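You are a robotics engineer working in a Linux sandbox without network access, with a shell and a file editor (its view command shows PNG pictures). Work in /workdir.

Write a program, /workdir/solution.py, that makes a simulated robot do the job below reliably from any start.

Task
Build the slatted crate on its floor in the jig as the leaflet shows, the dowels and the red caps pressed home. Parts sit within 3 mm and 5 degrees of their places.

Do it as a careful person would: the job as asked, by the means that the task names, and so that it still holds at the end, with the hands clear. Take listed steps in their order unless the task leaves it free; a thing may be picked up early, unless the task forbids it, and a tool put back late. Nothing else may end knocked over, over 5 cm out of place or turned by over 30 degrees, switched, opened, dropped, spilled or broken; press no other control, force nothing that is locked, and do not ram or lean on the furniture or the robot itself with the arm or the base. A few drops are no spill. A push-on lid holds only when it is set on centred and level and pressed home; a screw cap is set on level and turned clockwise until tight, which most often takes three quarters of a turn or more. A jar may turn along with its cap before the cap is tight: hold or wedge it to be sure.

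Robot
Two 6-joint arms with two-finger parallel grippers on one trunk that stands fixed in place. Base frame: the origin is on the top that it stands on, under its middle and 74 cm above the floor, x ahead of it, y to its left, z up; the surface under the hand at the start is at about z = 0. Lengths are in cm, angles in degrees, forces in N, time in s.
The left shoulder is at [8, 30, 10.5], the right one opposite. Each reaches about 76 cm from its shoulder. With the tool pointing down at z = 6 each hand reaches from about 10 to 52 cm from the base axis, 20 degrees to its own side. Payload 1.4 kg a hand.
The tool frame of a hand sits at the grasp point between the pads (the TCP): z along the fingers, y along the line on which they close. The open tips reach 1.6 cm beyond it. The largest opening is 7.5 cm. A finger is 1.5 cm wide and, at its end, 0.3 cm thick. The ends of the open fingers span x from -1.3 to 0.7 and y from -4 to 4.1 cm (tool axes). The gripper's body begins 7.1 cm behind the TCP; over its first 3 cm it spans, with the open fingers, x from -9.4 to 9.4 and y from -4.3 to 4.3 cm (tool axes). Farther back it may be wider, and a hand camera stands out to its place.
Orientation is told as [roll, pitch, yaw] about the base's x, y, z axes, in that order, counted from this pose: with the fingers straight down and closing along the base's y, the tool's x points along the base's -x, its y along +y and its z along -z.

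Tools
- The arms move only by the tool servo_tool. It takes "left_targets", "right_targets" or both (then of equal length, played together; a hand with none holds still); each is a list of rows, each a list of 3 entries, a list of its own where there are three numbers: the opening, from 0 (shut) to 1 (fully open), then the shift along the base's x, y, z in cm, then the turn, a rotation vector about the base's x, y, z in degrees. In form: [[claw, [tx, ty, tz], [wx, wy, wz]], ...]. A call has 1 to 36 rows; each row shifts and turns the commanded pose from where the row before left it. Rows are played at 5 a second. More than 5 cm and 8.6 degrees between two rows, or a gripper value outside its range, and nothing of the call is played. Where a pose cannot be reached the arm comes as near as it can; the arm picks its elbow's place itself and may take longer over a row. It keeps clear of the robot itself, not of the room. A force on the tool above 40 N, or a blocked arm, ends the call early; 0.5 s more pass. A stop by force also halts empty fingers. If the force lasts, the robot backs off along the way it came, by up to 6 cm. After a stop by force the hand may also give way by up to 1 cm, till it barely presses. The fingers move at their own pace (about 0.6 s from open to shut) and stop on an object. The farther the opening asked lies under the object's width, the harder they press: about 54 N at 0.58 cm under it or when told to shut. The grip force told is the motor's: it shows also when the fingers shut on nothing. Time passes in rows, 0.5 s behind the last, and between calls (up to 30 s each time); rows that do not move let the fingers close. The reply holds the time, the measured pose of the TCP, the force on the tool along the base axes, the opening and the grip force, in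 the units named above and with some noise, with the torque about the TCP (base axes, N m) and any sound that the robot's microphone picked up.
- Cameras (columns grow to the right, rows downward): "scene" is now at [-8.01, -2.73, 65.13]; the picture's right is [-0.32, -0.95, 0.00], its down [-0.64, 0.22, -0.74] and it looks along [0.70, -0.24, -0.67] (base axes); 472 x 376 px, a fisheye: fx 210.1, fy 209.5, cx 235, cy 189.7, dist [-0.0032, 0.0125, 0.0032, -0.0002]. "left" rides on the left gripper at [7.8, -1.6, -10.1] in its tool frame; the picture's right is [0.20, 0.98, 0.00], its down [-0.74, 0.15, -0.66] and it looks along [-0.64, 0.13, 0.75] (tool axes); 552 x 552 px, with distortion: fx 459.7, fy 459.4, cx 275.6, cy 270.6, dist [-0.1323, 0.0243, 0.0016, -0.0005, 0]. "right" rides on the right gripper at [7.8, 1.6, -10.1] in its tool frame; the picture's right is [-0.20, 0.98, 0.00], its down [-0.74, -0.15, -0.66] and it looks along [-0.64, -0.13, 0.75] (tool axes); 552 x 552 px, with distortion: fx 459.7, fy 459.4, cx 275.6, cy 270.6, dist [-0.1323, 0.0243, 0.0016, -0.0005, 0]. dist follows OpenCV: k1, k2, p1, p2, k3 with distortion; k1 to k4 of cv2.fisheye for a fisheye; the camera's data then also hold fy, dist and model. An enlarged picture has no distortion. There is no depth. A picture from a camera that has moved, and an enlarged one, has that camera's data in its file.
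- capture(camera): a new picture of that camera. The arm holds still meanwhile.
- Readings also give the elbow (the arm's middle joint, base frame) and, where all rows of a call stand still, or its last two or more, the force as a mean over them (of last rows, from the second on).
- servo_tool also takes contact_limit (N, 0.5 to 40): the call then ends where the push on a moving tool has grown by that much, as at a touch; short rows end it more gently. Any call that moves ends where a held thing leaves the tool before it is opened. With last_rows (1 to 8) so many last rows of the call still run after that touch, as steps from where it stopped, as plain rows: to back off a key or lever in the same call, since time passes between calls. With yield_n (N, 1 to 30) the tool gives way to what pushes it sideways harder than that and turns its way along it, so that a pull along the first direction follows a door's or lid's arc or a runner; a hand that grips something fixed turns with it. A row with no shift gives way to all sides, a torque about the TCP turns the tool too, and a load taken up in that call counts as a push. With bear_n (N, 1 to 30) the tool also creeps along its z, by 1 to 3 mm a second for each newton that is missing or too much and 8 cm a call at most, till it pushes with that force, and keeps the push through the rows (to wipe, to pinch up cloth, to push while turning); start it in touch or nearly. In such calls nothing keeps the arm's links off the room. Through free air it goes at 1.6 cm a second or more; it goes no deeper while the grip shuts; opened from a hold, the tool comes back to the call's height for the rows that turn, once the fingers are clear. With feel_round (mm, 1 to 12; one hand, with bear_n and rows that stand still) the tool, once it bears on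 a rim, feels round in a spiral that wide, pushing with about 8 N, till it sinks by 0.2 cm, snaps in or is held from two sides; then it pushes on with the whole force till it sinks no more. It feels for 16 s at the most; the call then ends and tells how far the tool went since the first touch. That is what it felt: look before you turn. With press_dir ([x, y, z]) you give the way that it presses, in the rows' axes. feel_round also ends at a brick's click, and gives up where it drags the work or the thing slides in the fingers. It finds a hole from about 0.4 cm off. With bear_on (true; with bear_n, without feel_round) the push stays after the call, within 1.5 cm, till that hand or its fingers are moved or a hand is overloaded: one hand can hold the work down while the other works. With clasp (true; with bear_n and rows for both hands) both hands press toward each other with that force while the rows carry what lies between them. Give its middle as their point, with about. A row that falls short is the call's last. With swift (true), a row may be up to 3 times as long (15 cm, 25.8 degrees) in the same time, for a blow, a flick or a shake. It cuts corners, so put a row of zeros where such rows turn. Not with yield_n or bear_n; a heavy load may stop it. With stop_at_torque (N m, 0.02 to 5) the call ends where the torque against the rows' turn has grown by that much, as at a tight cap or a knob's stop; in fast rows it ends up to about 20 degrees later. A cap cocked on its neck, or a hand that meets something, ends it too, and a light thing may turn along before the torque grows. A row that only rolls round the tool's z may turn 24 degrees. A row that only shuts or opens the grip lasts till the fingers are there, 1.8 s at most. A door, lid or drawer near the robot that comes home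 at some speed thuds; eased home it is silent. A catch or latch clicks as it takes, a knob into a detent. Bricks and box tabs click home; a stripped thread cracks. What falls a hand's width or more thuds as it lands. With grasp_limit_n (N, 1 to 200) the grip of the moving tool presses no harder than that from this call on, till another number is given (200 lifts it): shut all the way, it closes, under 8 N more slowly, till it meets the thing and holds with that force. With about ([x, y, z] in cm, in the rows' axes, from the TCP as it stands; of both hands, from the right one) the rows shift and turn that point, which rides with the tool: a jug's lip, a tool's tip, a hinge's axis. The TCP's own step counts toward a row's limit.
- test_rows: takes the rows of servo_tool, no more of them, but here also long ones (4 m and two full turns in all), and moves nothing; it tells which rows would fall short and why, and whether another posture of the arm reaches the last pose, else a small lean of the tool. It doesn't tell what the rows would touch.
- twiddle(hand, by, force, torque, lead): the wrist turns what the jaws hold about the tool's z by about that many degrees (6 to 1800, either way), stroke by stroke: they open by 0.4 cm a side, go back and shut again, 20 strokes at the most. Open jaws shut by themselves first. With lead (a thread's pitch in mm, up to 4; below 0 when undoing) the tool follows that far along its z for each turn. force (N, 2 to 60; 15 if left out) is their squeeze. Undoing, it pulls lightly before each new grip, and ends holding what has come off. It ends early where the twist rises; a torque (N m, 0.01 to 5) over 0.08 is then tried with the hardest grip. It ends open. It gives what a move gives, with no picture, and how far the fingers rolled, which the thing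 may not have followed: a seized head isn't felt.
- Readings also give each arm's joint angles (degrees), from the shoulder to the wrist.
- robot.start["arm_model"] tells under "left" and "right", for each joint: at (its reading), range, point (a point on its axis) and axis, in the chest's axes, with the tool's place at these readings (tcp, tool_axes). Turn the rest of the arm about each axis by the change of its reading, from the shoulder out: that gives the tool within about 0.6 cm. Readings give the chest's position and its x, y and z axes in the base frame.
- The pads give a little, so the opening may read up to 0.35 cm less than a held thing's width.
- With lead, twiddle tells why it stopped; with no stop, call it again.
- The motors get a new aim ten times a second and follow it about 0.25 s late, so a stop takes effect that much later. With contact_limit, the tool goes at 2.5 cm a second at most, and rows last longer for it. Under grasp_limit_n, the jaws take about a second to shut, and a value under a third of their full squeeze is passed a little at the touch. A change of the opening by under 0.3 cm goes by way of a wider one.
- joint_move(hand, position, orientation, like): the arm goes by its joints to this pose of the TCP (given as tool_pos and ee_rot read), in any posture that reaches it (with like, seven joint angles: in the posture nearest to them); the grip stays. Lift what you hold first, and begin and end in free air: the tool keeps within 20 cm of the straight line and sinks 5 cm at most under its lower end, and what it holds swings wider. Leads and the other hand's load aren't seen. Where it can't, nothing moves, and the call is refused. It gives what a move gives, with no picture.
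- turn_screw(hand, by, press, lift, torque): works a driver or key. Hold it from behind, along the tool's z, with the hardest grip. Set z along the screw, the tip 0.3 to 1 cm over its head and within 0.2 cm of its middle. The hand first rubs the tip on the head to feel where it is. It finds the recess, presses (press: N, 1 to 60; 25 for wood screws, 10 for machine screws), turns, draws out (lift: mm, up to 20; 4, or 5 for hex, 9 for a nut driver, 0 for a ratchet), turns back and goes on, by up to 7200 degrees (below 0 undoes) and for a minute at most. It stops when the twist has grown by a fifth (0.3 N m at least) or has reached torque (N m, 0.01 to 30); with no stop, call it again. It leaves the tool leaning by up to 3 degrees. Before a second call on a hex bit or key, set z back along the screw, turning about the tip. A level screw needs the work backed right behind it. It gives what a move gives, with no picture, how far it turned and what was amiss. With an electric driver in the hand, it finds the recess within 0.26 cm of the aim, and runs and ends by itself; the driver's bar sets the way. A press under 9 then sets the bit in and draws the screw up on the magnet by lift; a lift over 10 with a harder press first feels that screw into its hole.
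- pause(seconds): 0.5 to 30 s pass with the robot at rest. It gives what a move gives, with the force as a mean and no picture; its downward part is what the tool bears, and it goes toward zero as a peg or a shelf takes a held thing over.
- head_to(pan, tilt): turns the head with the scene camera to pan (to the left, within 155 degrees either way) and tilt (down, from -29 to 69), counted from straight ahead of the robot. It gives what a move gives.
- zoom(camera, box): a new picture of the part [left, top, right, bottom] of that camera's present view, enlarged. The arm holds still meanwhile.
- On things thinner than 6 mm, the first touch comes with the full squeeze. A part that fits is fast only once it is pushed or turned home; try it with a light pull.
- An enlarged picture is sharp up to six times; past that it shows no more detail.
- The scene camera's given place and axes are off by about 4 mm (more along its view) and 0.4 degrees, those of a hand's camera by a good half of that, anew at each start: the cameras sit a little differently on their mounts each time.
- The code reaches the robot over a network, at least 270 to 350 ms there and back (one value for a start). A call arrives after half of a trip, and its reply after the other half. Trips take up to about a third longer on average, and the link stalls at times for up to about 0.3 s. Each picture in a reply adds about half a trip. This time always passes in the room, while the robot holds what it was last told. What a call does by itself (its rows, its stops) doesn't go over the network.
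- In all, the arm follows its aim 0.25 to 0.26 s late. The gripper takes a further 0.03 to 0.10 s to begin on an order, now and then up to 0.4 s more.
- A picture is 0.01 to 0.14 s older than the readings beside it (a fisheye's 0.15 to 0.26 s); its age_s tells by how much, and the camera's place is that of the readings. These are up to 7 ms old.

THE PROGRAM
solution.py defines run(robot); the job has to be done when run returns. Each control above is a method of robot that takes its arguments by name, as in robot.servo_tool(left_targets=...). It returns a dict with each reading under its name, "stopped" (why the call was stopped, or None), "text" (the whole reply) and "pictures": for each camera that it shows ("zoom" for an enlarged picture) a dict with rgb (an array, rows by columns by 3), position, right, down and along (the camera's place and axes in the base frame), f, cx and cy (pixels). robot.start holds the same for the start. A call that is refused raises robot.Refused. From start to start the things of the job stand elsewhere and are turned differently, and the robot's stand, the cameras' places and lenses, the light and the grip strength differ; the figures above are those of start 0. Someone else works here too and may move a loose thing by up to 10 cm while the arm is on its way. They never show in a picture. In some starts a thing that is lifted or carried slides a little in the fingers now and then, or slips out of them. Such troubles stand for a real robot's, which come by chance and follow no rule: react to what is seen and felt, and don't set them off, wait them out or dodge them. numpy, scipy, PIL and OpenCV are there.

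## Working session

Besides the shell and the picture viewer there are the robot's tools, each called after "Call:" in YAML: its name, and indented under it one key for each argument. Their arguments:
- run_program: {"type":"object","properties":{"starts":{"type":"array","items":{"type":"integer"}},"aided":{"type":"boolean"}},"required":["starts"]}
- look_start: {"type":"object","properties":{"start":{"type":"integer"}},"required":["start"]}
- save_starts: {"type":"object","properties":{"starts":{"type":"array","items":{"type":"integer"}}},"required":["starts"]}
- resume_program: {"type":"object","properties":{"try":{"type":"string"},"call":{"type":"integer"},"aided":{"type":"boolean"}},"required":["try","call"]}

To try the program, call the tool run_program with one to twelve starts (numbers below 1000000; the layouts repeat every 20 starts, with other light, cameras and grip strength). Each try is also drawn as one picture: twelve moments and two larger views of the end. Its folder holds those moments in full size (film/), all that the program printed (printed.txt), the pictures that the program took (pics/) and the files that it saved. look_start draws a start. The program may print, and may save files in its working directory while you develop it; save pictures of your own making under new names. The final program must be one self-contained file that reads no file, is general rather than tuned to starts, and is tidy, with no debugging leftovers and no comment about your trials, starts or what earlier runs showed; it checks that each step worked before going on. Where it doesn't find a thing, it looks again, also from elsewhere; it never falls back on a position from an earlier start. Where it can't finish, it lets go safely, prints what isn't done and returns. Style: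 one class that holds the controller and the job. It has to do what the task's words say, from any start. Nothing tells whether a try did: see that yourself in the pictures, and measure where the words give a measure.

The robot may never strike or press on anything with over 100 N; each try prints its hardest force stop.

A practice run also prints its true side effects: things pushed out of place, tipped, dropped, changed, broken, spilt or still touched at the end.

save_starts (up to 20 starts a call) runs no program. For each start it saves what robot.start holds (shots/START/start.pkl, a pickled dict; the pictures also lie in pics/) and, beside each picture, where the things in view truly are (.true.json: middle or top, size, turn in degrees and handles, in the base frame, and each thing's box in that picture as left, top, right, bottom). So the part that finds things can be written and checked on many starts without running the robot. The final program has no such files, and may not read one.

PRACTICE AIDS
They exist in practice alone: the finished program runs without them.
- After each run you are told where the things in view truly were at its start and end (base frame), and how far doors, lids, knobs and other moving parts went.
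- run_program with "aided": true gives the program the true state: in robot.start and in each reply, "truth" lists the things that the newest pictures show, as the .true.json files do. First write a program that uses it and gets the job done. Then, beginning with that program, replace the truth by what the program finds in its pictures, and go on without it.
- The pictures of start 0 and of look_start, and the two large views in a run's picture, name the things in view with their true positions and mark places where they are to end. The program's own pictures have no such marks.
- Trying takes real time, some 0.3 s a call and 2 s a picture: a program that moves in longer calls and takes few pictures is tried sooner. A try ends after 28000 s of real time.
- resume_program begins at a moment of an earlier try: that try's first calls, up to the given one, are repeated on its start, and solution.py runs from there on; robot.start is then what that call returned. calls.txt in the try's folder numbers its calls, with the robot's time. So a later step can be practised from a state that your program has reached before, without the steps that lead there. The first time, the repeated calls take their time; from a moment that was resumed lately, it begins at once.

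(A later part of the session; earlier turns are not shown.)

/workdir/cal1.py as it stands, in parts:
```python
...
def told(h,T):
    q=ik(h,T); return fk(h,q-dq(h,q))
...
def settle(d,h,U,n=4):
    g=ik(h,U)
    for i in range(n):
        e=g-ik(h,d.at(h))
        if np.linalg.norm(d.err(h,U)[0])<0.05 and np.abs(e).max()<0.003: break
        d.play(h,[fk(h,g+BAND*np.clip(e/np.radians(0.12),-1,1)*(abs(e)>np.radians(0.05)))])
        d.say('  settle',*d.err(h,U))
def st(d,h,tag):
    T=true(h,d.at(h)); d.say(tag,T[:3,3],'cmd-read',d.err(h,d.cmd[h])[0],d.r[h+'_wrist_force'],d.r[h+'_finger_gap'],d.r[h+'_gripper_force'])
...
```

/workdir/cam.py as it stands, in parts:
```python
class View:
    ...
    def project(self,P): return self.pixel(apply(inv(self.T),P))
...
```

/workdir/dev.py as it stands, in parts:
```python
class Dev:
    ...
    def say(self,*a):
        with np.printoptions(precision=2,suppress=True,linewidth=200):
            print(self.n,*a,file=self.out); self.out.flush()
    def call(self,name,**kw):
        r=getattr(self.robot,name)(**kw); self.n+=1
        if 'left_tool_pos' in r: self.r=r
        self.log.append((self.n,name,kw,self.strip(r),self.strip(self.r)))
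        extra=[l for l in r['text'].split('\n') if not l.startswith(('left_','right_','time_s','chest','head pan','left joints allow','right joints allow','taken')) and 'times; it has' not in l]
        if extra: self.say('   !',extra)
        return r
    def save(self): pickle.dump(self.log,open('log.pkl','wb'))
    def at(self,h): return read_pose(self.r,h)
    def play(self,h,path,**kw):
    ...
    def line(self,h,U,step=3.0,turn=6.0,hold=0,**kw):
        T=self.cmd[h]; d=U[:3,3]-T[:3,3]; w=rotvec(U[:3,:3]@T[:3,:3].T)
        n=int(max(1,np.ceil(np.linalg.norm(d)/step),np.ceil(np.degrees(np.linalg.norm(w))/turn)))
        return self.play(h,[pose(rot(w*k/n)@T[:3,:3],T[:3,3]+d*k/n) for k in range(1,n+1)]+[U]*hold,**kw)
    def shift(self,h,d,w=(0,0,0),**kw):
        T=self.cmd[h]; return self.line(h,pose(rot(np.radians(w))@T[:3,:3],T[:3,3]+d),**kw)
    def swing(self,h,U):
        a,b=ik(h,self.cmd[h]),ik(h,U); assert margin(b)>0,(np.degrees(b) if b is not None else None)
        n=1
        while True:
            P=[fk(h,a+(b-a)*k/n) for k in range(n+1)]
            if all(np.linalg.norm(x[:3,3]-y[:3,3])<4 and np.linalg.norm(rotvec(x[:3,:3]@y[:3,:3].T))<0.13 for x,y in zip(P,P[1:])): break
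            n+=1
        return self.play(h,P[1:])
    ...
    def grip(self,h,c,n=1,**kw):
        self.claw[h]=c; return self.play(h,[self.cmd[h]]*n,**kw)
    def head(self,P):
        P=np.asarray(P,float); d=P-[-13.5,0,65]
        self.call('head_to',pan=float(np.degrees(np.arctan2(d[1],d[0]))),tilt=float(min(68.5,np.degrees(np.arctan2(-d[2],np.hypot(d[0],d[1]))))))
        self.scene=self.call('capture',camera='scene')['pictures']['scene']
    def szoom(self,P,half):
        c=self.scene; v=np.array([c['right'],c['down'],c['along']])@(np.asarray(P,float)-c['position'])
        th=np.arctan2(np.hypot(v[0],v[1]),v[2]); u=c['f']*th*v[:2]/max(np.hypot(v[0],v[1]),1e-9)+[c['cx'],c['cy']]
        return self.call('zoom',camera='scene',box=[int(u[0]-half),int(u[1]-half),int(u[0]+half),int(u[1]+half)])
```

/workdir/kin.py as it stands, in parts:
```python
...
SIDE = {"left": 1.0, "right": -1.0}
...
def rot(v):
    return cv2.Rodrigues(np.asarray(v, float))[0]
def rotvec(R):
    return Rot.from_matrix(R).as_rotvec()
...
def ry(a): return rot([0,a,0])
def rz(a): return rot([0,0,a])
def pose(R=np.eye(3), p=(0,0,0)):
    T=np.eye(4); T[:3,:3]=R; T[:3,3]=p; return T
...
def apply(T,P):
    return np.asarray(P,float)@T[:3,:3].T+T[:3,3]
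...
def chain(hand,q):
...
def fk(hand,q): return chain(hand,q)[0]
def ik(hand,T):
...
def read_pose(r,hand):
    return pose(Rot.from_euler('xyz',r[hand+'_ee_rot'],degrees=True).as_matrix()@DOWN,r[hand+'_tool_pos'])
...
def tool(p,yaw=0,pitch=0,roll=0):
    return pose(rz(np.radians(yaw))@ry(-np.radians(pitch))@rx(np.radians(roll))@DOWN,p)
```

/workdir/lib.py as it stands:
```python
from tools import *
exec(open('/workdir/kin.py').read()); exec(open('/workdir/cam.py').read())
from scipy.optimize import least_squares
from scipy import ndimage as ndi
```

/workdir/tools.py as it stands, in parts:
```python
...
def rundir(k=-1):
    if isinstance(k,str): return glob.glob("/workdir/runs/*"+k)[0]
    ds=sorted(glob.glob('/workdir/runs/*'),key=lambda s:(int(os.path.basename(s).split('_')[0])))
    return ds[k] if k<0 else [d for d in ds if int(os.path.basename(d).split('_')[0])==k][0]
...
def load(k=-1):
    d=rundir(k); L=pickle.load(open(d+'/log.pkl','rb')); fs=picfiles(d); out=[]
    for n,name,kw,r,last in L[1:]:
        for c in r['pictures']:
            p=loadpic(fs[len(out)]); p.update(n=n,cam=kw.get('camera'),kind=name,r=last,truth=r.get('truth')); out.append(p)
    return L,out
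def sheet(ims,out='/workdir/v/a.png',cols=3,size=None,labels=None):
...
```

View /workdir/v/a.png

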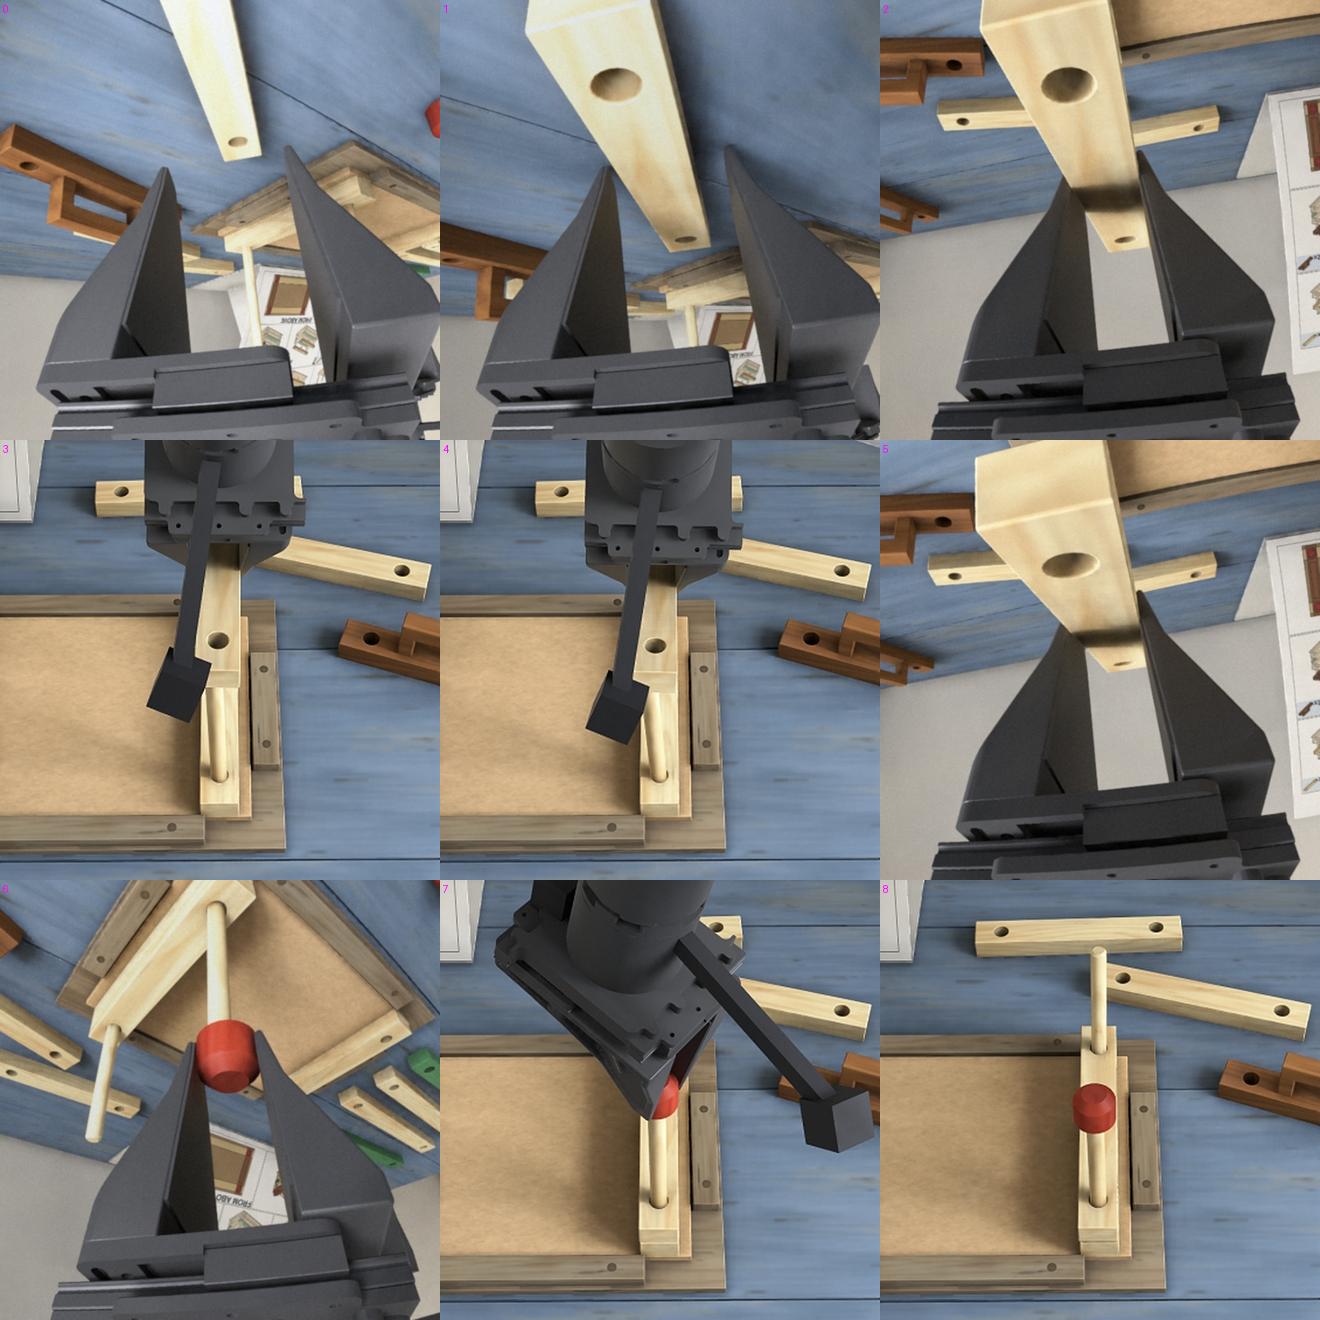

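```bash
cd /workdir
cat > a6.py <<'EOF'
from lib import *
A=[];Tq=[]
for k in [7,8,'006_start1']:
    L=pickle.load(open(rundir(k)+'/log.pkl','rb')); h='right'; cmd=read_pose(L[0][3],h)
    for n,name,kw,r,last in L[1:]:
        if name!='servo_tool' or h+'_targets' not in kw: continue
        for c,t,w in kw[h+'_targets']: cmd=pose(rot(np.radians(w))@cmd[:3,:3],cmd[:3,3]+t)
        if r['stopped'] or 'out of reach' in r['text']: cmd=read_pose(r,h); continue
        q=ik(h,read_pose(r,h)); T,P,Ax=chain(h,q)
        tau=np.cross(Ax,(T[:3,3]-P)/100)@r[h+'_wrist_force']+Ax@r[h+'_ft_torque']
        A.append(ik(h,cmd)-q);Tq.append(-tau)
A=np.array(A);Tq=np.array(Tq)
for j in range(6):
    k=np.linalg.lstsq(np.c_[A[:,j],np.ones(len(A))],Tq[:,j],rcond=None)[0]; print(j+1,k,np.corrcoef(A[:,j],Tq[:,j])[0,1].round(2),np.degrees(A[:,j].std()).round(2), (Tq[:,j].std()/A[:,j].std()).round(1))
for h,p in [('right',tool([23.8,-31,10.9,],0,27))]:
    q=ik(h,p);T,P,Ax=chain(h,q);print(np.degrees(q),P,apply(T,[8.6,1.8,-11]))
EOF
python3 a6.py
```

```text
1 [11.64 -0.05] 0.1 0.14 115.7
2 [248.27   1.23] 0.77 0.55 323.8
3 [198.7    0.55] 0.62 0.45 319.1
4 [-31.66   0.05] -0.44 0.82 71.8
5 [0.26 0.03] 0.02 0.58 12.0
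6 [ 3.19 -0.02] 0.4 0.81 7.9
[ -4.04 -37.84 134.86  56.03  88.17  -3.6 ] [[  6.   -30.    10.5 ]
 [  8.   -30.14  10.5 ]
 [ -8.16 -29.    31.35]
 [ 16.83 -30.77  34.31]
 [ 20.15 -31.    27.76]
 [ 20.15 -31.    27.76]] [ 11.14 -29.2   16.8 ]
```

```bash
cd /workdir; cat > a6.py <<'EOF'
from lib import *
A=[];Tq=[]
for k,h in [(7,'right'),(8,'right'),(5,'left')]:
    L=pickle.load(open(rundir(k)+'/log.pkl','rb')); cmd=read_pose(L[0][3],h); prev=None
    for n,name,kw,r,last in L[1:]:
        if name!='servo_tool' or h+'_targets' not in kw: continue
        for c,t,w in kw[h+'_targets']: cmd=pose(rot(np.radians(w))@cmd[:3,:3],cmd[:3,3]+t)
        if r['stopped'] or 'out of reach' in r['text']: cmd=read_pose(r,h); prev=None; continue
        q=ik(h,read_pose(r,h)); T,P,Ax=chain(h,q)
        tau=-(np.cross(Ax,(T[:3,3]-P)/100)@r[h+'_wrist_force']+Ax@r[h+'_ft_torque']); e=ik(h,cmd)-q
        if k==7 and (22<n<44 or 68<n<84): print(n,np.degrees(e),tau,r[h+'_wrist_force'],r[h+'_ft_torque'])
EOF
python3 a6.py
```

```text
23 [-0.05 -0.07  0.06 -0.45 -0.54 -0.41] [-0.2   0.59  1.04  0.57  0.06 -0.08] [0.8, 2.2, 1.9] [-0.06, -0.01, -0.06]
24 [-0.04 -0.09  0.2  -0.57 -0.53 -0.4 ] [ 0.07  0.56  0.99  0.55 -0.06 -0.06] [1.3, 1.7, 1.8] [-0.06, -0.01, -0.07]
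25 [-0.02 -0.11  0.06 -0.51 -0.52 -0.39] [-0.39  0.5   0.95  0.55  0.16 -0.09] [0.4, 2.4, 1.6] [-0.04, 0.0, -0.04]
26 [-0.05 -0.07  0.02 -0.41 -0.5  -0.32] [-0.12  0.71  1.26  0.68  0.04 -0.06] [1.3, 2.4, 2.3] [-0.07, 0.02, -0.04]
29 [-0.   -0.03  0.58 -0.65  0.   -0.  ] [-0.3   2.29  2.23  0.5   0.14 -0.08] [0.1, 1.6, 6.8] [-0.11, 0.05, -0.04]
30 [ 0.02  0.26  0.59 -0.76  0.    0.02] [ 0.24  4.65  4.08  0.62 -0.11 -0.01] [0.9, 0.3, 13.7] [-0.2, 0.06, -0.04]
31 [-0.01  0.53  0.57 -0.8  -0.02 -0.  ] [-0.02  6.1   4.83  0.34  0.   -0.01] [-0.7, -0.8, 17.9] [-0.24, 0.07, -0.01]
32 [-0.01  0.8   0.66 -0.96 -0.02  0.  ] [-0.1   6.51  4.92  0.12  0.07 -0.02] [-1.5, -1.5, 19.2] [-0.26, 0.12, 0.0]
33 [ 0.01  0.75  0.47 -0.72 -0.02  0.02] [-0.27  5.11  3.67 -0.08  0.16 -0.04] [-2.0, -1.4, 15.1] [-0.2, 0.12, 0.0]
34 [ 0.02  0.9   0.66 -0.96 -0.02  0.02] [-0.44  7.08  5.33  0.18  0.22 -0.02] [-2.3, -1.2, 20.7] [-0.23, 0.09, 0.03]
35 [-0.05  1.02  0.81 -1.04 -0.05 -0.03] [ 0.04  8.1   5.99  0.08  0.03 -0.03] [-1.9, -2.5, 23.8] [-0.29, 0.14, -0.03]
36 [ 0.01  0.99  0.9  -0.99 -0.04  0.02] [-0.21  8.21  5.71 -0.23  0.14 -0.07] [-3.3, -3.2, 24.1] [-0.29, 0.14, -0.04]
37 [ 0.01  1.14  0.94 -0.97 -0.08 -0.06] [-0.69  8.29  5.63 -0.31  0.29 -0.1 ] [-4.7, -2.9, 24.2] [-0.29, 0.06, -0.04]
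38 [-0.07  1.11  1.05 -0.76 -0.09 -0.04] [-0.    8.9   6.39  0.04  0.02 -0.02] [-2.6, -3.3, 25.8] [-0.27, 0.09, -0.02]
39 [ 0.02  1.31  1.   -0.22 -0.13 -0.04] [-0.12  9.66  7.06  0.2   0.1  -0.02] [-2.8, -3.1, 27.9] [-0.29, 0.13, 0.0]
40 [ 0.03  1.28  1.32 -0.1  -0.04 -0.02] [-0.14 10.79  7.5  -0.02  0.13 -0.05] [-4.1, -4.6, 30.8] [-0.25, 0.1, -0.03]
42 [ 0.04  0.73  0.36  0.51  0.   -0.02] [ 0.01  4.85  2.65 -0.55  0.06 -0.01] [-3.5, -4.6, 13.4] [-0.01, 0.02, 0.0]
43 [-0.   -0.01  0.03  0.37 -0.02  0.01] [-0.23  0.47 -0.17 -0.4   0.09 -0.  ] [-1.8, -1.4, 1.2] [0.03, -0.05, 0.01]
69 [-0.05  0.15  0.25 -0.3  -0.02 -0.04] [-0.08  3.61  3.41  1.24  0.05  0.02] [2.8, 2.5, 8.7] [-0.15, 0.14, 0.04]
70 [-0.05  0.47  0.17 -0.35 -0.04 -0.04] [ 0.37  4.76  3.87  1.01 -0.09  0.05] [2.2, 0.7, 11.4] [-0.17, 0.17, 0.04]
71 [-0.09  0.77  0.14 -0.41 -0.02  0.02] [ 0.13  5.99  4.53  0.95 -0.04  0.  ] [1.0, 0.5, 14.2] [-0.21, 0.14, -0.01]
72 [-0.03  0.77  0.48 -0.75 -0.03 -0.01] [-0.08  7.35  5.42  1.    0.06  0.  ] [0.5, 0.6, 17.5] [-0.27, 0.21, 0.02]
73 [-0.01  1.19  0.17 -0.55  0.06  0.01] [ 0.35  8.03  5.43  0.59 -0.07  0.03] [-0.5, -1.5, 19.2] [-0.29, 0.27, 0.02]
74 [ 0.06  0.97  0.35 -0.62  0.09  0.07] [-0.05  6.62  3.92 -0.04  0.04  0.01] [-2.7, -2.2, 15.7] [-0.23, 0.16, 0.01]
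75 [ 0.03  1.24  0.22 -0.56  0.07  0.04] [-0.57  8.05  5.08  0.25  0.3  -0.1 ] [-3.0, -0.9, 19.2] [-0.25, 0.28, -0.01]
76 [ 0.03  1.29  0.48 -0.56  0.06  0.05] [ 0.09  9.24  5.7   0.2   0.01 -0.  ] [-2.9, -2.7, 21.9] [-0.32, 0.24, -0.01]
77 [ 0.04  1.32  0.72 -0.34 -0.   -0.02] [ 0.06  9.92  6.23  0.38  0.04 -0.03] [-2.9, -2.6, 23.3] [-0.29, 0.24, -0.02]
78 [ 0.03  1.41  0.68  0.31 -0.04 -0.01] [ 0.04 10.24  5.95 -0.05  0.03 -0.  ] [-4.6, -4.0, 24.0] [-0.33, 0.25, -0.01]
79 [0.03 1.56 0.57 0.67 0.04 0.  ] [-0.16 10.35  6.24  0.22  0.07 -0.01] [-4.3, -3.2, 24.1] [-0.33, 0.19, -0.01]
80 [ 0.09  1.49  0.86  0.46  0.02 -0.03] [ 0.05 10.67  6.49  0.28  0.05 -0.03] [-3.9, -3.4, 24.9] [-0.31, 0.26, -0.02]
82 [-0.07  0.62  0.04  0.34 -0.08 -0.04] [-0.    3.85  1.45 -0.72  0.04  0.02] [-4.4, -3.8, 8.8] [-0.06, 0.05, 0.02]
83 [ 0.07  0.22 -0.41  0.29  0.08 -0.02] [-0.33 -0.47 -1.12 -0.83  0.11 -0.06] [-3.0, -1.5, -1.0] [0.0, -0.01, -0.04]
```

```bash
cd /workdir; cat > e.py <<'EOF'
def near(d,r,name,p):
    d.say('   truth',[(t['centre'],t['yaw'],t['tilt'],t['foot_top_z']) for t in r.get('truth') or [] if any(n in t['name'] for n in name.split()) and np.linalg.norm(np.array(t['centre'][:2])-p[:2])<12])
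def js(d,h,tag):
    r=d.r; q=ik(h,read_pose(r,h)); T,P,Ax=chain(h,q); F=r.get(h+'_mean force',r[h+'_wrist_force'])
    tau=-(np.cross(Ax,(T[:3,3]-P)/100)@F+Ax@r[h+'_ft_torque']); d.say(tag,'q',np.degrees(q),'e',np.degrees(ik(h,d.cmd[h])-q),'tau',tau,F)
def job(d):
    h='right'
    d.shift(h,[0,0,11],[0,-30,0]); d.head([35,0,8])
    def look(tag): d.say(tag); near(d,d.szoom([33,0,8],30),'corner floor',np.array([35.3,0]))
    x,hole,pit=28.8,(29.3,0),10.4
    d.claw[h]=0.5
    d.swing(h,told(h,tool([x,-31,18],0,pit)))
    U=told(h,tool([x,-31.1,9.5],0,pit)); d.line(h,U,step=1.5); settle(d,h,U)
    d.grip(h,0); d.shift(h,[0,0,9],step=1); d.shift(h,[0,5,0])
    yaw=np.degrees(np.arctan2(hole[1]+30,hole[0]-6))
    d.swing(h,told(h,tool([*hole,15],yaw,pit)))
    U=told(h,tool([hole[0],hole[1]-0.15,8.9+2.83+0.3],yaw,pit)); d.line(h,U,step=1); settle(d,h,U); look('hover')
    r=d.play(h,[d.cmd[h]]*5,bear_n=8,feel_round=5,press_dir=[0,0,-1]); st(d,h,'felt'); look('in')
    T0=d.at(h)
    for i in range(8):
        r=d.shift(h,[0,0,-0.25]); js(d,h,'press')
        if 'snap' in r['text']: break
    st(d,h,'snap'); look('snap')
    T0[2,3]-=0.5; d.line(h,T0); st(d,h,'relax'); look('relax')
    d.grip(h,0.5); look('open')
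    for v in [(0,0.6,0),(0,-0.6,0),(0,1.2,0),(0,-1.2,0),(0,0,0)]:
        d.grip(h,0); d.shift(h,v,hold=3); js(d,h,'bent'); look(v); d.grip(h,0.5); look('open'); d.line(h,T0,hold=20); look('later')
    d.line(h,told(h,tool([*hole,16.5],yaw,pit)),step=1.5); d.shift(h,[-6,-7,1]); look('away')
    d.claw[h]=0; d.swing(h,told(h,tool([16,-8,8],65,10.4)))
    d.line(h,told(h,tool([16,-8,1.2],65,10.4)),step=0.5,contact_limit=5)
    d.shift(h,[0,0,-0.7],hold=3); js(d,h,'table'); q0=ik(h,d.cmd[h])
    for j,a in [(3,1),(4,1.5),(5,2),(0,0.5)]:
        for k in [1,2,3,0,-1,-2,-3,0]:
            q=q0.copy(); q[j]+=np.radians(a*k); d.line(h,fk(h,q),hold=3); js(d,h,(j+1,k))
    d.shift(h,[0,0,5])
EOF
cat kin.py dev.py cal1.py e.py > solution.py
```

```text
(no output)
```

Call:
run_program:
  starts: [1]
  aided: true

```text
start 1: the program ran to its end; ended at 167 s after 99 calls; force stops 0; side effects: none; picture: runs/009_start1/film.png
truly, at the start (base frame, cm): long drilled slat middle [13.0, 50.6, 0.8], turned -134.0 degrees; long drilled slat middle [38.3, 40.0, 0.8], turned -91.0 degrees; short drilled slat middle [9.2, -6.5, 0.8], turned 85.0 degrees; short drilled slat middle [55.6, 1.6, 0.8], turned 92.0 degrees; green slat middle [28.4, 40.1, 0.8], turned -86.0 degrees; green slat middle [45.2, 42.0, 0.8], turned -88.0 degrees; short drilled slat middle [48.8, -7.5, 0.8], turned 74.0 degrees; short drilled slat middle [24.3, -16.8, 0.8], turned -130.0 degrees; long drilled slat middle [50.4, 41.9, 0.8], turned -90.0 degrees; long drilled slat middle [33.3, 40.0, 0.8], turned -90.0 degrees; crate handle middle [38.8, -16.1, 2.3], turned 70.0 degrees; crate handle middle [58.6, -31.1, 2.3], turned 14.0 degrees; corner dowel middle [23.8, -31.0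, 6.8], turned -90.0 degrees; corner dowel middle [28.8, -30.9, 6.8], turned -91.0 degrees; corner dowel middle [33.8, -31.0, 6.8], turned -85.0 degrees; corner dowel middle [38.8, -31.0, 6.8], turned -90.0 degrees
truly, at the end (base frame, cm): long drilled slat middle [13.0, 50.6, 0.8], turned -134.0 degrees; long drilled slat middle [38.3, 40.0, 0.8], turned -91.0 degrees; short drilled slat middle [9.2, -6.5, 0.8], turned 85.0 degrees; short drilled slat middle [55.6, 1.6, 0.8], turned 92.0 degrees; green slat middle [28.4, 40.1, 0.8], turned -86.0 degrees; green slat middle [45.2, 42.0, 0.8], turned -88.0 degrees; short drilled slat middle [48.8, -7.5, 0.8], turned 74.0 degrees; short drilled slat middle [24.3, -16.8, 0.8], turned -130.0 degrees; long drilled slat middle [50.4, 41.9, 0.8], turned -90.0 degrees; long drilled slat middle [33.3, 40.0, 0.8], turned -90.0 degrees; crate handle middle [58.6, -31.1, 2.3], turned 14.0 degrees; corner dowel middle [29.1, -0.3, 7.4], turned -49.0 degrees; dowel cap middle [19.6, -2.1, 1.1], turned 97.0 degrees; dowel cap middle [10.1, 9.1, 1.1], turned 44.0 degrees; dowel cap middle [18.5, 10.6, 1.1], turned 151.0 degrees; dowel cap middle [11.8, 20.7, 1.1], turned -71.0 degrees
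```

```bash
cd /workdir; d=$(ls -d runs/* | tail -1); grep -v settle $d/log.txt | cut -c1-230 | sed -z 's/\n[0-9]*    truth//g' | tr -s ' '; python3 -c "
from lib import *
L,P=load()
Z=[p for p in P if p['kind']=='zoom']
v=View(Z[0]); u=v.project([29.3,0,8]).astype(int)
sheet([p['rgb'][u[1]-130:u[1]+130,u[0]-45:u[0]+25] for p in Z],cols=21,labels=[p['n'] for p in Z])
"
```

```text
15 hover [([29.4, 0.3, 9.5], -38.0, 1, [3.3, 15.7])]
17 ! ['the right tool went since the first touch: [0.15, 0.28, -0.65]']
17 felt [29.37 0.05 10.03] cmd-read [0. 0. 0.] [-4.7, -4.1, 11.2] 0.86 58.2
17 in [([29.4, 0.3, 7.7], -39.0, 3, [1.5, 13.9])]
19 press q [51.76 25.07 78.22 67.84 89.1 3.22] e [ 0.04 0. 0.47 -0.47 0.11 0.04] tau [ 0.01 5.23 2.9 -0.92 -0.01 -0.04] [-1.7, -2.1, 15.1]
20 ! ['heard: snap']
20 press q [51.77 25.02 78.79 67.32 89.1 3.23] e [ 0.03 0.06 0.46 -0.51 0.1 0.03] tau [-0.06 5.12 3. -0.74 0.01 -0.05] [-1.4, -1.4, 14.8]
20 snap [29.35 0.04 9.77] cmd-read [ 0.02 0.01 -0.24] [-1.4, -1.4, 14.8] 0.86 58.2
20 snap [([29.4, 0.3, 7.4], -39.0, 3, [1.2, 13.6])]
22 relax [29.36 0.05 9.74] cmd-read [ 0.01 0. -0.21] [-1.9, -1.7, 15.5] 0.86 57.5
22 relax [([29.4, 0.3, 7.4], -39.0, 3, [1.2, 13.6])]
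24 open [([29.4, 0.3, 7.4], -39.0, 3, [1.2, 13.6])]
27 bent q [52.05 26.76 77.77 65.29 88.89 3.3 ] e [ 0.28 -0.55 -0.16 2.02 0.4 0.49] tau [ 0.12 -0.09 -1.76 -1.72 -0.08 0.08] [-3.98, -5.93, -0.06]
27 (0, 0.6, 0) [([29.4, 0.4, 7.4], -39.0, 3, [1.2, 13.6])]
29 open [([29.4, 0.3, 7.4], -39.0, 3, [1.2, 13.6])]
31 later [([29.4, 0.3, 7.4], -39.0, 3, [1.2, 13.6])]
34 bent q [51.19 24.91 81.06 62.94 88.44 2.74] e [ 0.06 -0.94 -0.22 3.4 0.69 -0.02] tau [-0.37 0.55 2.05 1.64 0.15 -0.11] [3.4, 6.16, 1.37]
34 (0, -0.6, 0) [([29.4, 0.1, 7.4], -39.0, 2, [1.2, 13.6])]
36 open [([29.4, 0.1, 7.4], -39.0, 2, [1.2, 13.6])]
38 later [([29.4, 0.1, 7.4], -39.0, 2, [1.2, 13.6])]
41 bent q [52.6 28.01 76.12 64.47 88.45 3.23] e [ 0.25 -0.64 -0.22 3.39 0.92 1.07] tau [ 0.21 -0.72 -1.93 -1.45 -0.09 0.06] [-3.23, -5.33, -1.87]
41 (0, 1.2, 0) [([29.2, -0.3, 7.4], -48.0, 3, [1.2, 13.6])]
43 open [([29.2, -0.3, 7.4], -48.0, 3, [1.2, 13.6])]
45 later [([29.2, -0.3, 7.4], -48.0, 3, [1.2, 13.6])]
48 bent q [50.6 23.86 82.57 61.68 88.26 2.65] e [ 0.09 -0.98 -0.18 4.21 0.78 -0.47] tau [-0.42 0.6 2.21 1.71 0.19 -0.18] [3.52, 6.65, 1.62]
48 (0, -1.2, 0) [([29.0, -0.6, 7.4], -49.0, 6, [1.2, 13.6])]
50 open [([29.1, -0.3, 7.4], -49.0, 3, [1.2, 13.6])]
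52 later [([29.1, -0.3, 7.4], -49.0, 3, [1.2, 13.6])]
55 bent q [51.6 25.72 79.42 63.59 88.33 2.15] e [ 0.2 -0.64 -0.16 3.21 0.88 1.11] tau [ 0.11 -0.46 -1.35 -1.05 -0.02 -0.01] [-2.42, -3.55, -1.08]
55 (0, 0, 0) [([29.1, -0.3, 7.4], -49.0, 3, [1.2, 13.6])]
57 open [([29.1, -0.3, 7.4], -49.0, 3, [1.2, 13.6])]
59 later [([29.1, -0.3, 7.4], -49.0, 3, [1.2, 13.6])]
62 away [([29.1, -0.3, 7.4], -49.0, 3, [1.2, 13.6])]
65 ! ["stopped in row 14 (right hand): the force on the tool changed by as much as was asked; the commanded pose now lies on the row's line, as far along as the tool got"]
66 table q [ 64.49 -2.21 131.26 38.54 88.12 2.82] e [-0.09 0.44 1.03 -1.77 -0.01 -0.09] tau [ 0.07 4.91 4.79 -0.3 0.02 0.01] [-0.21, -1.39, 22.99]
67 (4, 1) q [ 64.5 -2.15 131.3 38.54 88.09 2.74] e [-0.1 0.38 0.99 -0.77 0.02 -0.01] tau [-0.05 4.79 4.48 -0.4 0.07 0.03] [-0.8, -1.86, 22.36]
68 (4, 2) q [ 64.61 -2.39 131.45 38.53 88.2 2.75] e [-0.22 0.61 0.84 0.24 -0.09 -0.02] tau [ 0.16 5.22 5.65 0.28 0.02 -0.04] [0.74, 0.39, 23.24]
69 (4, 3) q [ 64.64 -2.46 131.55 38.51 88.21 2.78] e [-0.25 0.69 0.74 1.26 -0.1 -0.05] tau [ 0.16 4.97 5.54 0.42 -0. -0. ] [1.08, 0.85, 21.89]
70 (4, 0) q [ 64.5 -2.26 131.38 38.46 88.12 2.83] e [-0.1 0.48 0.91 -1.69 -0.01 -0.11] tau [-0.03 5.06 4.67 -0.46 0.1 -0.02] [-1.08, -2.15, 23.63]
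71 (4, -1) q [ 64.58 -2.3 131.39 38.41 88.12 2.82] e [-0.19 0.53 0.91 -2.64 -0.01 -0.09] tau [ 0. 5.38 5.08 -0.44 0.1 0. ] [-0.76, -2.05, 25.22]
72 (4, -2) q [ 64.64 -2.24 131.4 38.34 88.23 2.87] e [-0.25 0.47 0.9 -3.57 -0.12 -0.14] tau [ 0.07 4.95 4.11 -0.86 0.04 0.01] [-1.35, -3.91, 23.75]
73 (4, -3) q [ 64.58 -2.49 131.6 38.08 88.14 2.81] e [-0.19 0.72 0.7 -4.31 -0.02 -0.09] tau [ 0.11 5.33 4.69 -0.83 0.04 -0.03] [-1.1, -3.44, 25.88]
74 (4, 0) q [ 64.54 -2.35 131.56 38.29 88.11 2.77] e [-0.14 0.58 0.74 -1.52 0. -0.04] tau [ 0.02 5.01 4.66 -0.51 0.08 -0. ] [-0.79, -2.16, 23.8]
75 (5, 1) q [ 64.42 -2.31 131.56 38.25 88.31 2.76] e [-0.03 0.54 0.74 -1.49 1.3 -0.03] tau [-0.12 5.18 4.95 -0.36 0.16 0.02] [-0.98, -1.58, 24.18]
76 (5, 2) q [ 64.53 -2.5 131.67 38.15 88.64 2.86] e [-0.14 0.73 0.63 -1.38 2.47 -0.14] tau [-0.27 5.28 5.23 -0.23 0.34 -0.03] [-1.29, -0.76, 24.54]
77 (5, 3) q [ 64.61 -2.29 131.37 38.45 89.11 3.23] e [-0.21 0.52 0.93 -1.68 3.5 -0.5 ] tau [-0.75 4.64 3.94 -0.69 0.61 -0.03] [-3.79, -2.12, 21.99]
78 (5, 0) q [ 64.54 -2.49 131.5 38.38 88.5 3.17] e [-0.15 0.72 0.79 -1.61 -0.39 -0.44] tau [-0.28 5.2 5.1 -0.27 0.21 -0.1 ] [-1.77, -0.75, 24.2]
79 (5, -1) q [ 64.53 -2.18 131.26 38.61 88.29 3.16] e [-0.14 0.41 1.04 -1.84 -1.67 -0.43] tau [ 0.09 4.8 4.15 -0.66 -0.02 -0.07] [-1.29, -3.07, 22.67]
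80 (5, -2) q [ 64.45 -2.49 131.56 38.3 87.62 2.78] e [-0.06 0.72 0.74 -1.53 -2.51 -0.06] tau [ 0.38 5.18 5.06 -0.2 -0.21 -0.06] [0.42, -1.83, 23.76]
81 (5, -3) q [ 64.47 -2.29 131.34 38.53 87.45 2.51] e [-0.07 0.52 0.96 -1.76 -3.84 0.22] tau [ 0.69 4.67 4.04 -0.62 -0.44 -0.03] [0.72, -3.95, 21.96]
82 (5, 0) q [ 64.32 -2.1 131.29 38.5 87.74 2.47] e [ 0.07 0.33 1.01 -1.73 0.38 0.26] tau [ 0.19 4.93 4.41 -0.54 0.01 0.04] [-0.28, -3.0, 23.05]
83 (6, 1) q [ 64.41 -2.17 131.28 38.53 88.15 3.92] e [-0.01 0.39 1.02 -1.76 -0.04 0.81] tau [ 0.19 5.28 5.12 -0.28 -0.06 0.1 ] [0.38, -1.88, 24.4]
84 (6, 2) q [ 64.43 -2.1 131.32 38.47 88.58 5.89] e [-0.03 0.33 0.98 -1.7 -0.46 0.83] tau [ 0.26 5.02 4.64 -0.41 -0.13 0.16] [0.44, -2.77, 23.29]
85 (6, 3) q [ 64.4 -2.37 131.43 38.4 88.87 7.13] e [-0. 0.6 0.87 -1.63 -0.76 1.6 ] tau [ 0.27 5.19 5.11 -0.27 -0.15 0.17] [0.89, -1.87, 24.22]
86 (6, 0) q [ 64.59 -2.4 131.43 38.43 88.34 3.8 ] e [-0.19 0.63 0.87 -1.67 -0.23 -1.07] tau [ 0.04 5.23 5.18 -0.2 0.09 -0.11] [-0.63, -1.03, 24.12]
87 (6, -1) q [ 64.53 -2.19 131.39 38.42 87.91 1.88] e [-0.13 0.41 0.91 -1.65 0.2 -1.16] tau [-0.12 4.99 4.54 -0.46 0.22 -0.18] [-1.91, -1.95, 23.18]
88 (6, -2) q [ 64.53 -2.33 131.48 38.34 87.55 0.22] e [-0.13 0.56 0.82 -1.57 0.56 -1.49] tau [-0.16 4.77 4.17 -0.61 0.21 -0.18] [-2.3, -2.44, 22.49]
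89 (6, -3) q [ 64.36 -2.07 131.32 38.53 87.11 -1.8 ] e [ 0.03 0.3 0.98 -1.77 1. -1.47] tau [-0.24 4.84 4.14 -0.68 0.26 -0.17] [-2.63, -2.6, 22.83]
90 (6, 0) q [ 64.46 -2.36 131.46 38.32 87.92 1.91] e [-0.06 0.59 0.83 -1.55 0.19 0.82] tau [ 0.01 5.33 5.23 -0.23 0.06 0.11] [-0.1, -1.49, 24.64]
91 (1, 1) q [ 64.89 -2.47 131.54 38.25 88.18 2.14] e [ 0. 0.7 0.76 -1.48 -0.07 0.59] tau [ 0.23 5.19 5.07 -0.22 -0.09 0.1 ] [0.54, -1.89, 23.91]
92 (1, 2) q [ 65.32 -2.43 131.46 38.31 88.69 2.17] e [ 0.07 0.66 0.83 -1.54 -0.57 0.56] tau [ 0.45 4.64 4.04 -0.64 -0.25 0.07] [0.38, -3.71, 22.04]
93 (1, 3) q [ 65.97 -2.49 131.51 38.36 89.5 2.21] e [-0.07 0.72 0.79 -1.59 -1.38 0.52] tau [ 0.64 4.84 4.36 -0.48 -0.45 0.15] [1.38, -3.66, 22.55]
94 (1, 0) q [ 64.5 -2.51 131.51 38.32 88.2 2.25] e [-0.11 0.74 0.79 -1.56 -0.09 0.48] tau [-0.31 4.62 4.23 -0.52 0.2 0.03] [-1.82, -1.83, 21.99]
95 (1, -1) q [ 64.18 -2.42 131.5 38.33 87.9 2.23] e [-0.29 0.65 0.79 -1.56 0.22 0.5 ] tau [-0.53 5.21 5.15 -0.27 0.4 -0.04] [-2.21, -0.33, 24.36]
96 (1, -2) q [ 63.64 -2.3 131.43 38.35 87.33 2.39] e [-0.25 0.52 0.87 -1.58 0.78 0.34] tau [-0.44 4.87 4.52 -0.34 0.44 0.01] [-2.05, -1.45, 22.4]
97 (1, -3) q [ 62.99 -2.35 131.37 38.42 86.7 2.73] e [-0.09 0.58 0.93 -1.65 1.41 0. ] tau [-0.68 4.6 4.53 -0.22 0.58 -0.07] [-2.59, 0.07, 21.38]
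98 (1, 0) q [ 64.35 -2.22 131.39 38.42 87.91 2.79] e [ 0.04 0.45 0.91 -1.65 0.2 -0.06] tau [ 0.09 4.93 4.56 -0.39 0.07 -0.02] [-0.58, -2.24, 22.82]
```

View /workdir/v/a.png

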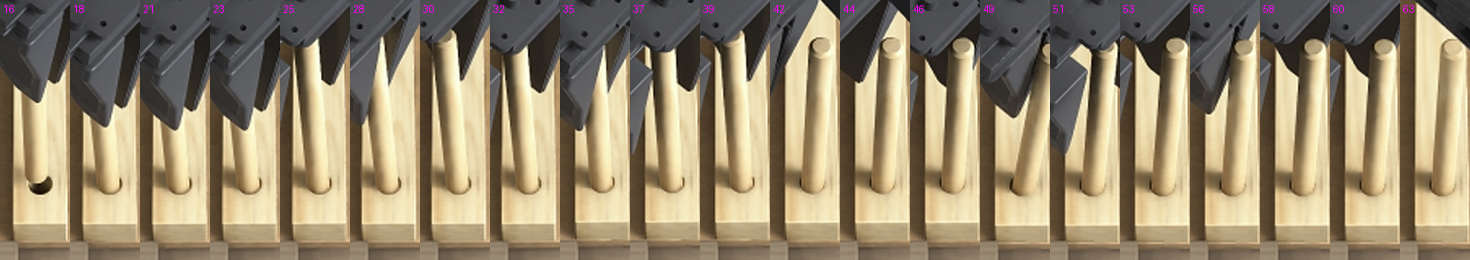

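```bash
cd /workdir
cat > a6.py <<'EOF'
from lib import *
for k,h in [(9,'right')]:
    L=pickle.load(open(rundir(k)+'/log.pkl','rb')); cmd=read_pose(L[0][3],h); prev=None
    for n,name,kw,r,last in L[1:]:
        if name!='servo_tool' or h+'_targets' not in kw: continue
        for c,t,w in kw[h+'_targets']: cmd=pose(rot(np.radians(w))@cmd[:3,:3],cmd[:3,3]+t)
        T=read_pose(r,h)
        if 13<n<67: print(n,c,np.sum([x[1] for x in kw[h+'_targets']],0),T[:3,3],cmd[:3,3]-T[:3,3],np.degrees(rotvec(T[:3,:3].T@cmd[:3,:3])),r[h+'_wrist_force'],r[h+'_finger_gap'])
        if r['stopped'] or 'bear_n' in kw: cmd=read_pose(r,h)
        if n==17: print(r['stopped'],r['text'][-400:])
EOF
python3 a6.py
```

```text
14 0.0 [ 0.26 -0.2  -0.01] [28.81 -0.31 12.12] [0.25 0.02 0.16] [ 0.47 -0.66  0.1 ] [3.6, 4.3, 2.5] 0.86
15 0.0 [-0.17  0.21  0.07] [28.93 -0.24 12.23] [-0.04  0.15  0.12] [-0.4  -0.3  -0.04] [-2.6, -2.0, -2.1] 0.86
17 0.0 [0. 0. 0.] [28.98 -0.02 10.25] [-0.09 -0.07  2.1 ] [-0.75 -2.19 -0.38] [-4.7, -4.1, 11.2] 0.86
None inger_gap: 0.86
right_gripper_force: 58.2
right_joint angles: [51.8, 25.0, 0.0, 78.2, 67.9, 89.2, 3.2]
right_elbow: [14.11, -19.7, 34.39]
right joints allow a turn about the tool's z of: [120.0, -120.0]
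the right tool went since the first touch: [0.15, 0.28, -0.65]
chest position: [-0.0, 0.01, 10.49]
chest axes: [[1.0, 0.0, 0.0001], [0.0, 1.0, 0.0], [-0.0001, 0.0, 1.0]]
head pan, tilt: [0.0, 49.5]
19 0.0 [ 0.    0.   -0.25] [28.98 -0.02 10.21] [ 0.    0.   -0.21] [ 0.1  0.  -0. ] [-1.7, -2.1, 15.1] 0.86
20 0.0 [ 0.    0.   -0.25] [28.96 -0.03  9.99] [ 0.02  0.01 -0.24] [ 0.1  0.  -0. ] [-1.4, -1.4, 14.8] 0.86
22 0.0 [0. 0. 0.] [28.97 -0.02  9.96] [ 0.01  0.   -0.21] [ 0.1  0.  -0. ] [-1.9, -1.7, 15.5] 0.86
24 0.5 [0. 0. 0.] [29.65  0.85  9.36] [-0.67 -0.87  0.39] [0.3  2.1  0.05] [0.2, 0.1, 1.7] 3.78
26 0.0 [0. 0. 0.] [29.64  0.86  9.35] [-0.66 -0.88  0.4 ] [0.5  2.1  0.06] [-4.4, -4.7, -0.2] 0.81
27 0.0 [0.  0.6 0. ] [29.55  1.13  9.32] [-0.57 -0.55  0.43] [0.43 1.29 0.23] [-3.3, -4.7, 0.3] 0.81
29 0.5 [0. 0. 0.] [29.75  1.42  9.34] [-0.77 -0.84  0.41] [0.45 2.19 0.35] [0.5, 0.5, 1.8] 3.7
31 0.5 [ 0.  -0.6  0. ] [29.58  0.86  9.04] [-0.6  -0.88  0.71] [0.4  1.7  0.04] [2.6, 3.8, 1.2] 3.7
33 0.0 [0. 0. 0.] [29.61  0.83  9.03] [-0.63 -0.85  0.72] [0.4  1.7  0.04] [-0.5, 0.5, -0.3] 0.84
34 0.0 [ 0.  -0.6  0. ] [29.69  0.52  9.06] [-0.71 -1.14  0.69] [ 0.78  2.2  -0.03] [3.4, 5.6, 1.5] 0.84
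36 0.5 [0. 0. 0.] [29.73  0.45  8.99] [-0.75 -1.07  0.76] [0.8  2.1  0.06] [4.1, 4.8, 2.0] 3.73
38 0.5 [0.  0.6 0. ] [29.79  1.08  9.29] [-0.81 -1.1   0.46] [0.87 2.79 0.48] [-3.1, -4.4, -1.2] 3.73
40 0.0 [0. 0. 0.] [29.84  1.11  9.29] [-0.86 -1.13  0.46] [0.87 2.69 0.47] [-3.4, -4.9, -2.1] 0.0
41 0.0 [0.  1.2 0. ] [29.78  2.25  9.24] [-0.8  -1.07  0.51] [1.04 2.47 0.86] [-3.7, -6.8, -1.6] 0.0
43 0.5 [0. 0. 0.] [29.75  2.26  9.24] [-0.77 -1.08  0.51] [0.96 2.47 0.96] [0.4, -0.1, 1.2] 3.81
45 0.5 [ 0.  -1.2  0. ] [29.48  0.93  8.99] [-0.5  -0.95  0.76] [0.82 1.5  0.14] [3.3, 4.1, 0.1] 3.81
47 0.0 [0. 0. 0.] [29.62  0.99  9.02] [-0.64 -1.01  0.73] [0.7  1.8  0.05] [2.9, 5.5, 0.8] 0.0
48 0.0 [ 0.  -1.2  0. ] [29.9   0.22  9.07] [-0.92 -1.44  0.68] [ 0.89  3.02 -0.5 ] [3.1, 6.9, 1.5] 0.0
50 0.5 [0. 0. 0.] [29.71 -0.12  9.07] [-0.73 -1.1   0.68] [0.8  2.1  0.06] [-3.1, -0.3, -2.4] 3.81
52 0.5 [0.  1.2 0. ] [29.73  1.01  9.27] [-0.75 -1.03  0.48] [0.96 2.37 0.96] [-3.0, -3.3, -1.2] 3.81
54 0.0 [0. 0. 0.] [29.74  1.01  9.27] [-0.76 -1.03  0.48] [0.96 2.37 0.96] [-4.3, -3.8, -1.5] 0.0
55 0.0 [0. 0. 0.] [29.75  1.01  9.27] [-0.77 -1.03  0.48] [0.96 2.37 0.96] [-1.6, -3.2, -0.6] 0.0
57 0.5 [0. 0. 0.] [29.69  1.05  9.28] [-0.71 -1.07  0.47] [0.96 2.37 0.96] [1.0, -0.7, 1.3] 3.81
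59 0.5 [0. 0. 0.] [29.68  1.07  9.24] [-0.7  -1.09  0.51] [0.96 2.37 0.96] [1.1, -0.3, 0.3] 3.81
61 0.5 [-0.08 -0.05  6.97] [29.81  1.12 16.06] [-0.91 -1.19  0.66] [0.87 2.73 0.49] [-0.9, -3.1, -2.5] 3.81
62 0.5 [-6. -7.  1.] [23.56 -6.18 17.12] [-0.66 -0.89  0.6 ] [0.97 1.32 0.94] [3.0, 2.3, 1.8] 3.81
64 0.0 [-7.37 -1.1  -9.76] [15.85 -7.74  7.38] [-0.32 -0.43  0.58] [ 0.87  0.36 -0.01] [3.2, 1.8, 0.6] 0.0
65 0.0 [-0.01 -0.03 -6.78] [15.99 -7.4   1.84] [-0.47 -0.8  -0.65] [ 0.96  1.83 -0.06] [-1.4, -3.4, 1.6] 0.0
66 0.0 [ 0.   0.  -0.7] [15.93 -7.42  1.71] [ 0.06  0.02 -0.57] [ 0.   -0.3  -0.01] [0.5, -1.4, 23.9] 0.0
```

```bash
cd /workdir
cat > e.py <<'EOF'
def run(robot):
    d=Dev(robot)
    try: job(d)
    finally: d.save()
def survey(d):
    for pan,tiles in [(-55,[(-75,40),(-45,40),(-80,64),(-40,64)]),(0,[(-15,40),(15,40),(0,64)]),(55,[(45,40),(75,40),(40,64),(80,64)])]:
        d.call('head_to',pan=pan,tilt=52); d.scene=d.call('capture',camera='scene')['pictures']['scene']
        for a,e in tiles:
            d.szoom(d.scene['position']+rz(np.radians(a))@ry(np.radians(e))@[1,0,0],55)
def job(d):
    park={h:tool([6+22*np.cos(1.1),SIDE[h]*(30+22*np.sin(1.1)),29],SIDE[h]*63,32) for h in SIDE}
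    survey(d)
    for h in SIDE:
        a=np.arctan2(d.cmd[h][1,3]-30*SIDE[h],d.cmd[h][0,3]-6)
        d.shift(h,[0,0,11],rz(a)@[0,-30,0]); d.swing(h,park[h])
    survey(d)
    p=robot.start['head pan, tilt']
    if abs(p[0]-1.5)<0.3:
        h='left'
        d.swing(h,tool([30,8,24],-42,25)); d.swing(h,tool([32,12,11],-30,5)); q0=ik(h,d.cmd[h])
        for j,a in enumerate([0.15,0.2,0.25,0.3,0.4,0.4]):
            for k in [1,2,3,4,3,2,1,0,-1,-2,-3,-4,-3,-2,-1,0]:
                q=q0.copy(); q[j]+=np.radians(a*k); d.line(h,fk(h,q)); d.call('capture',camera=h)
EOF
cat kin.py dev.py e.py > solution.py
```

```text
(no output)
```

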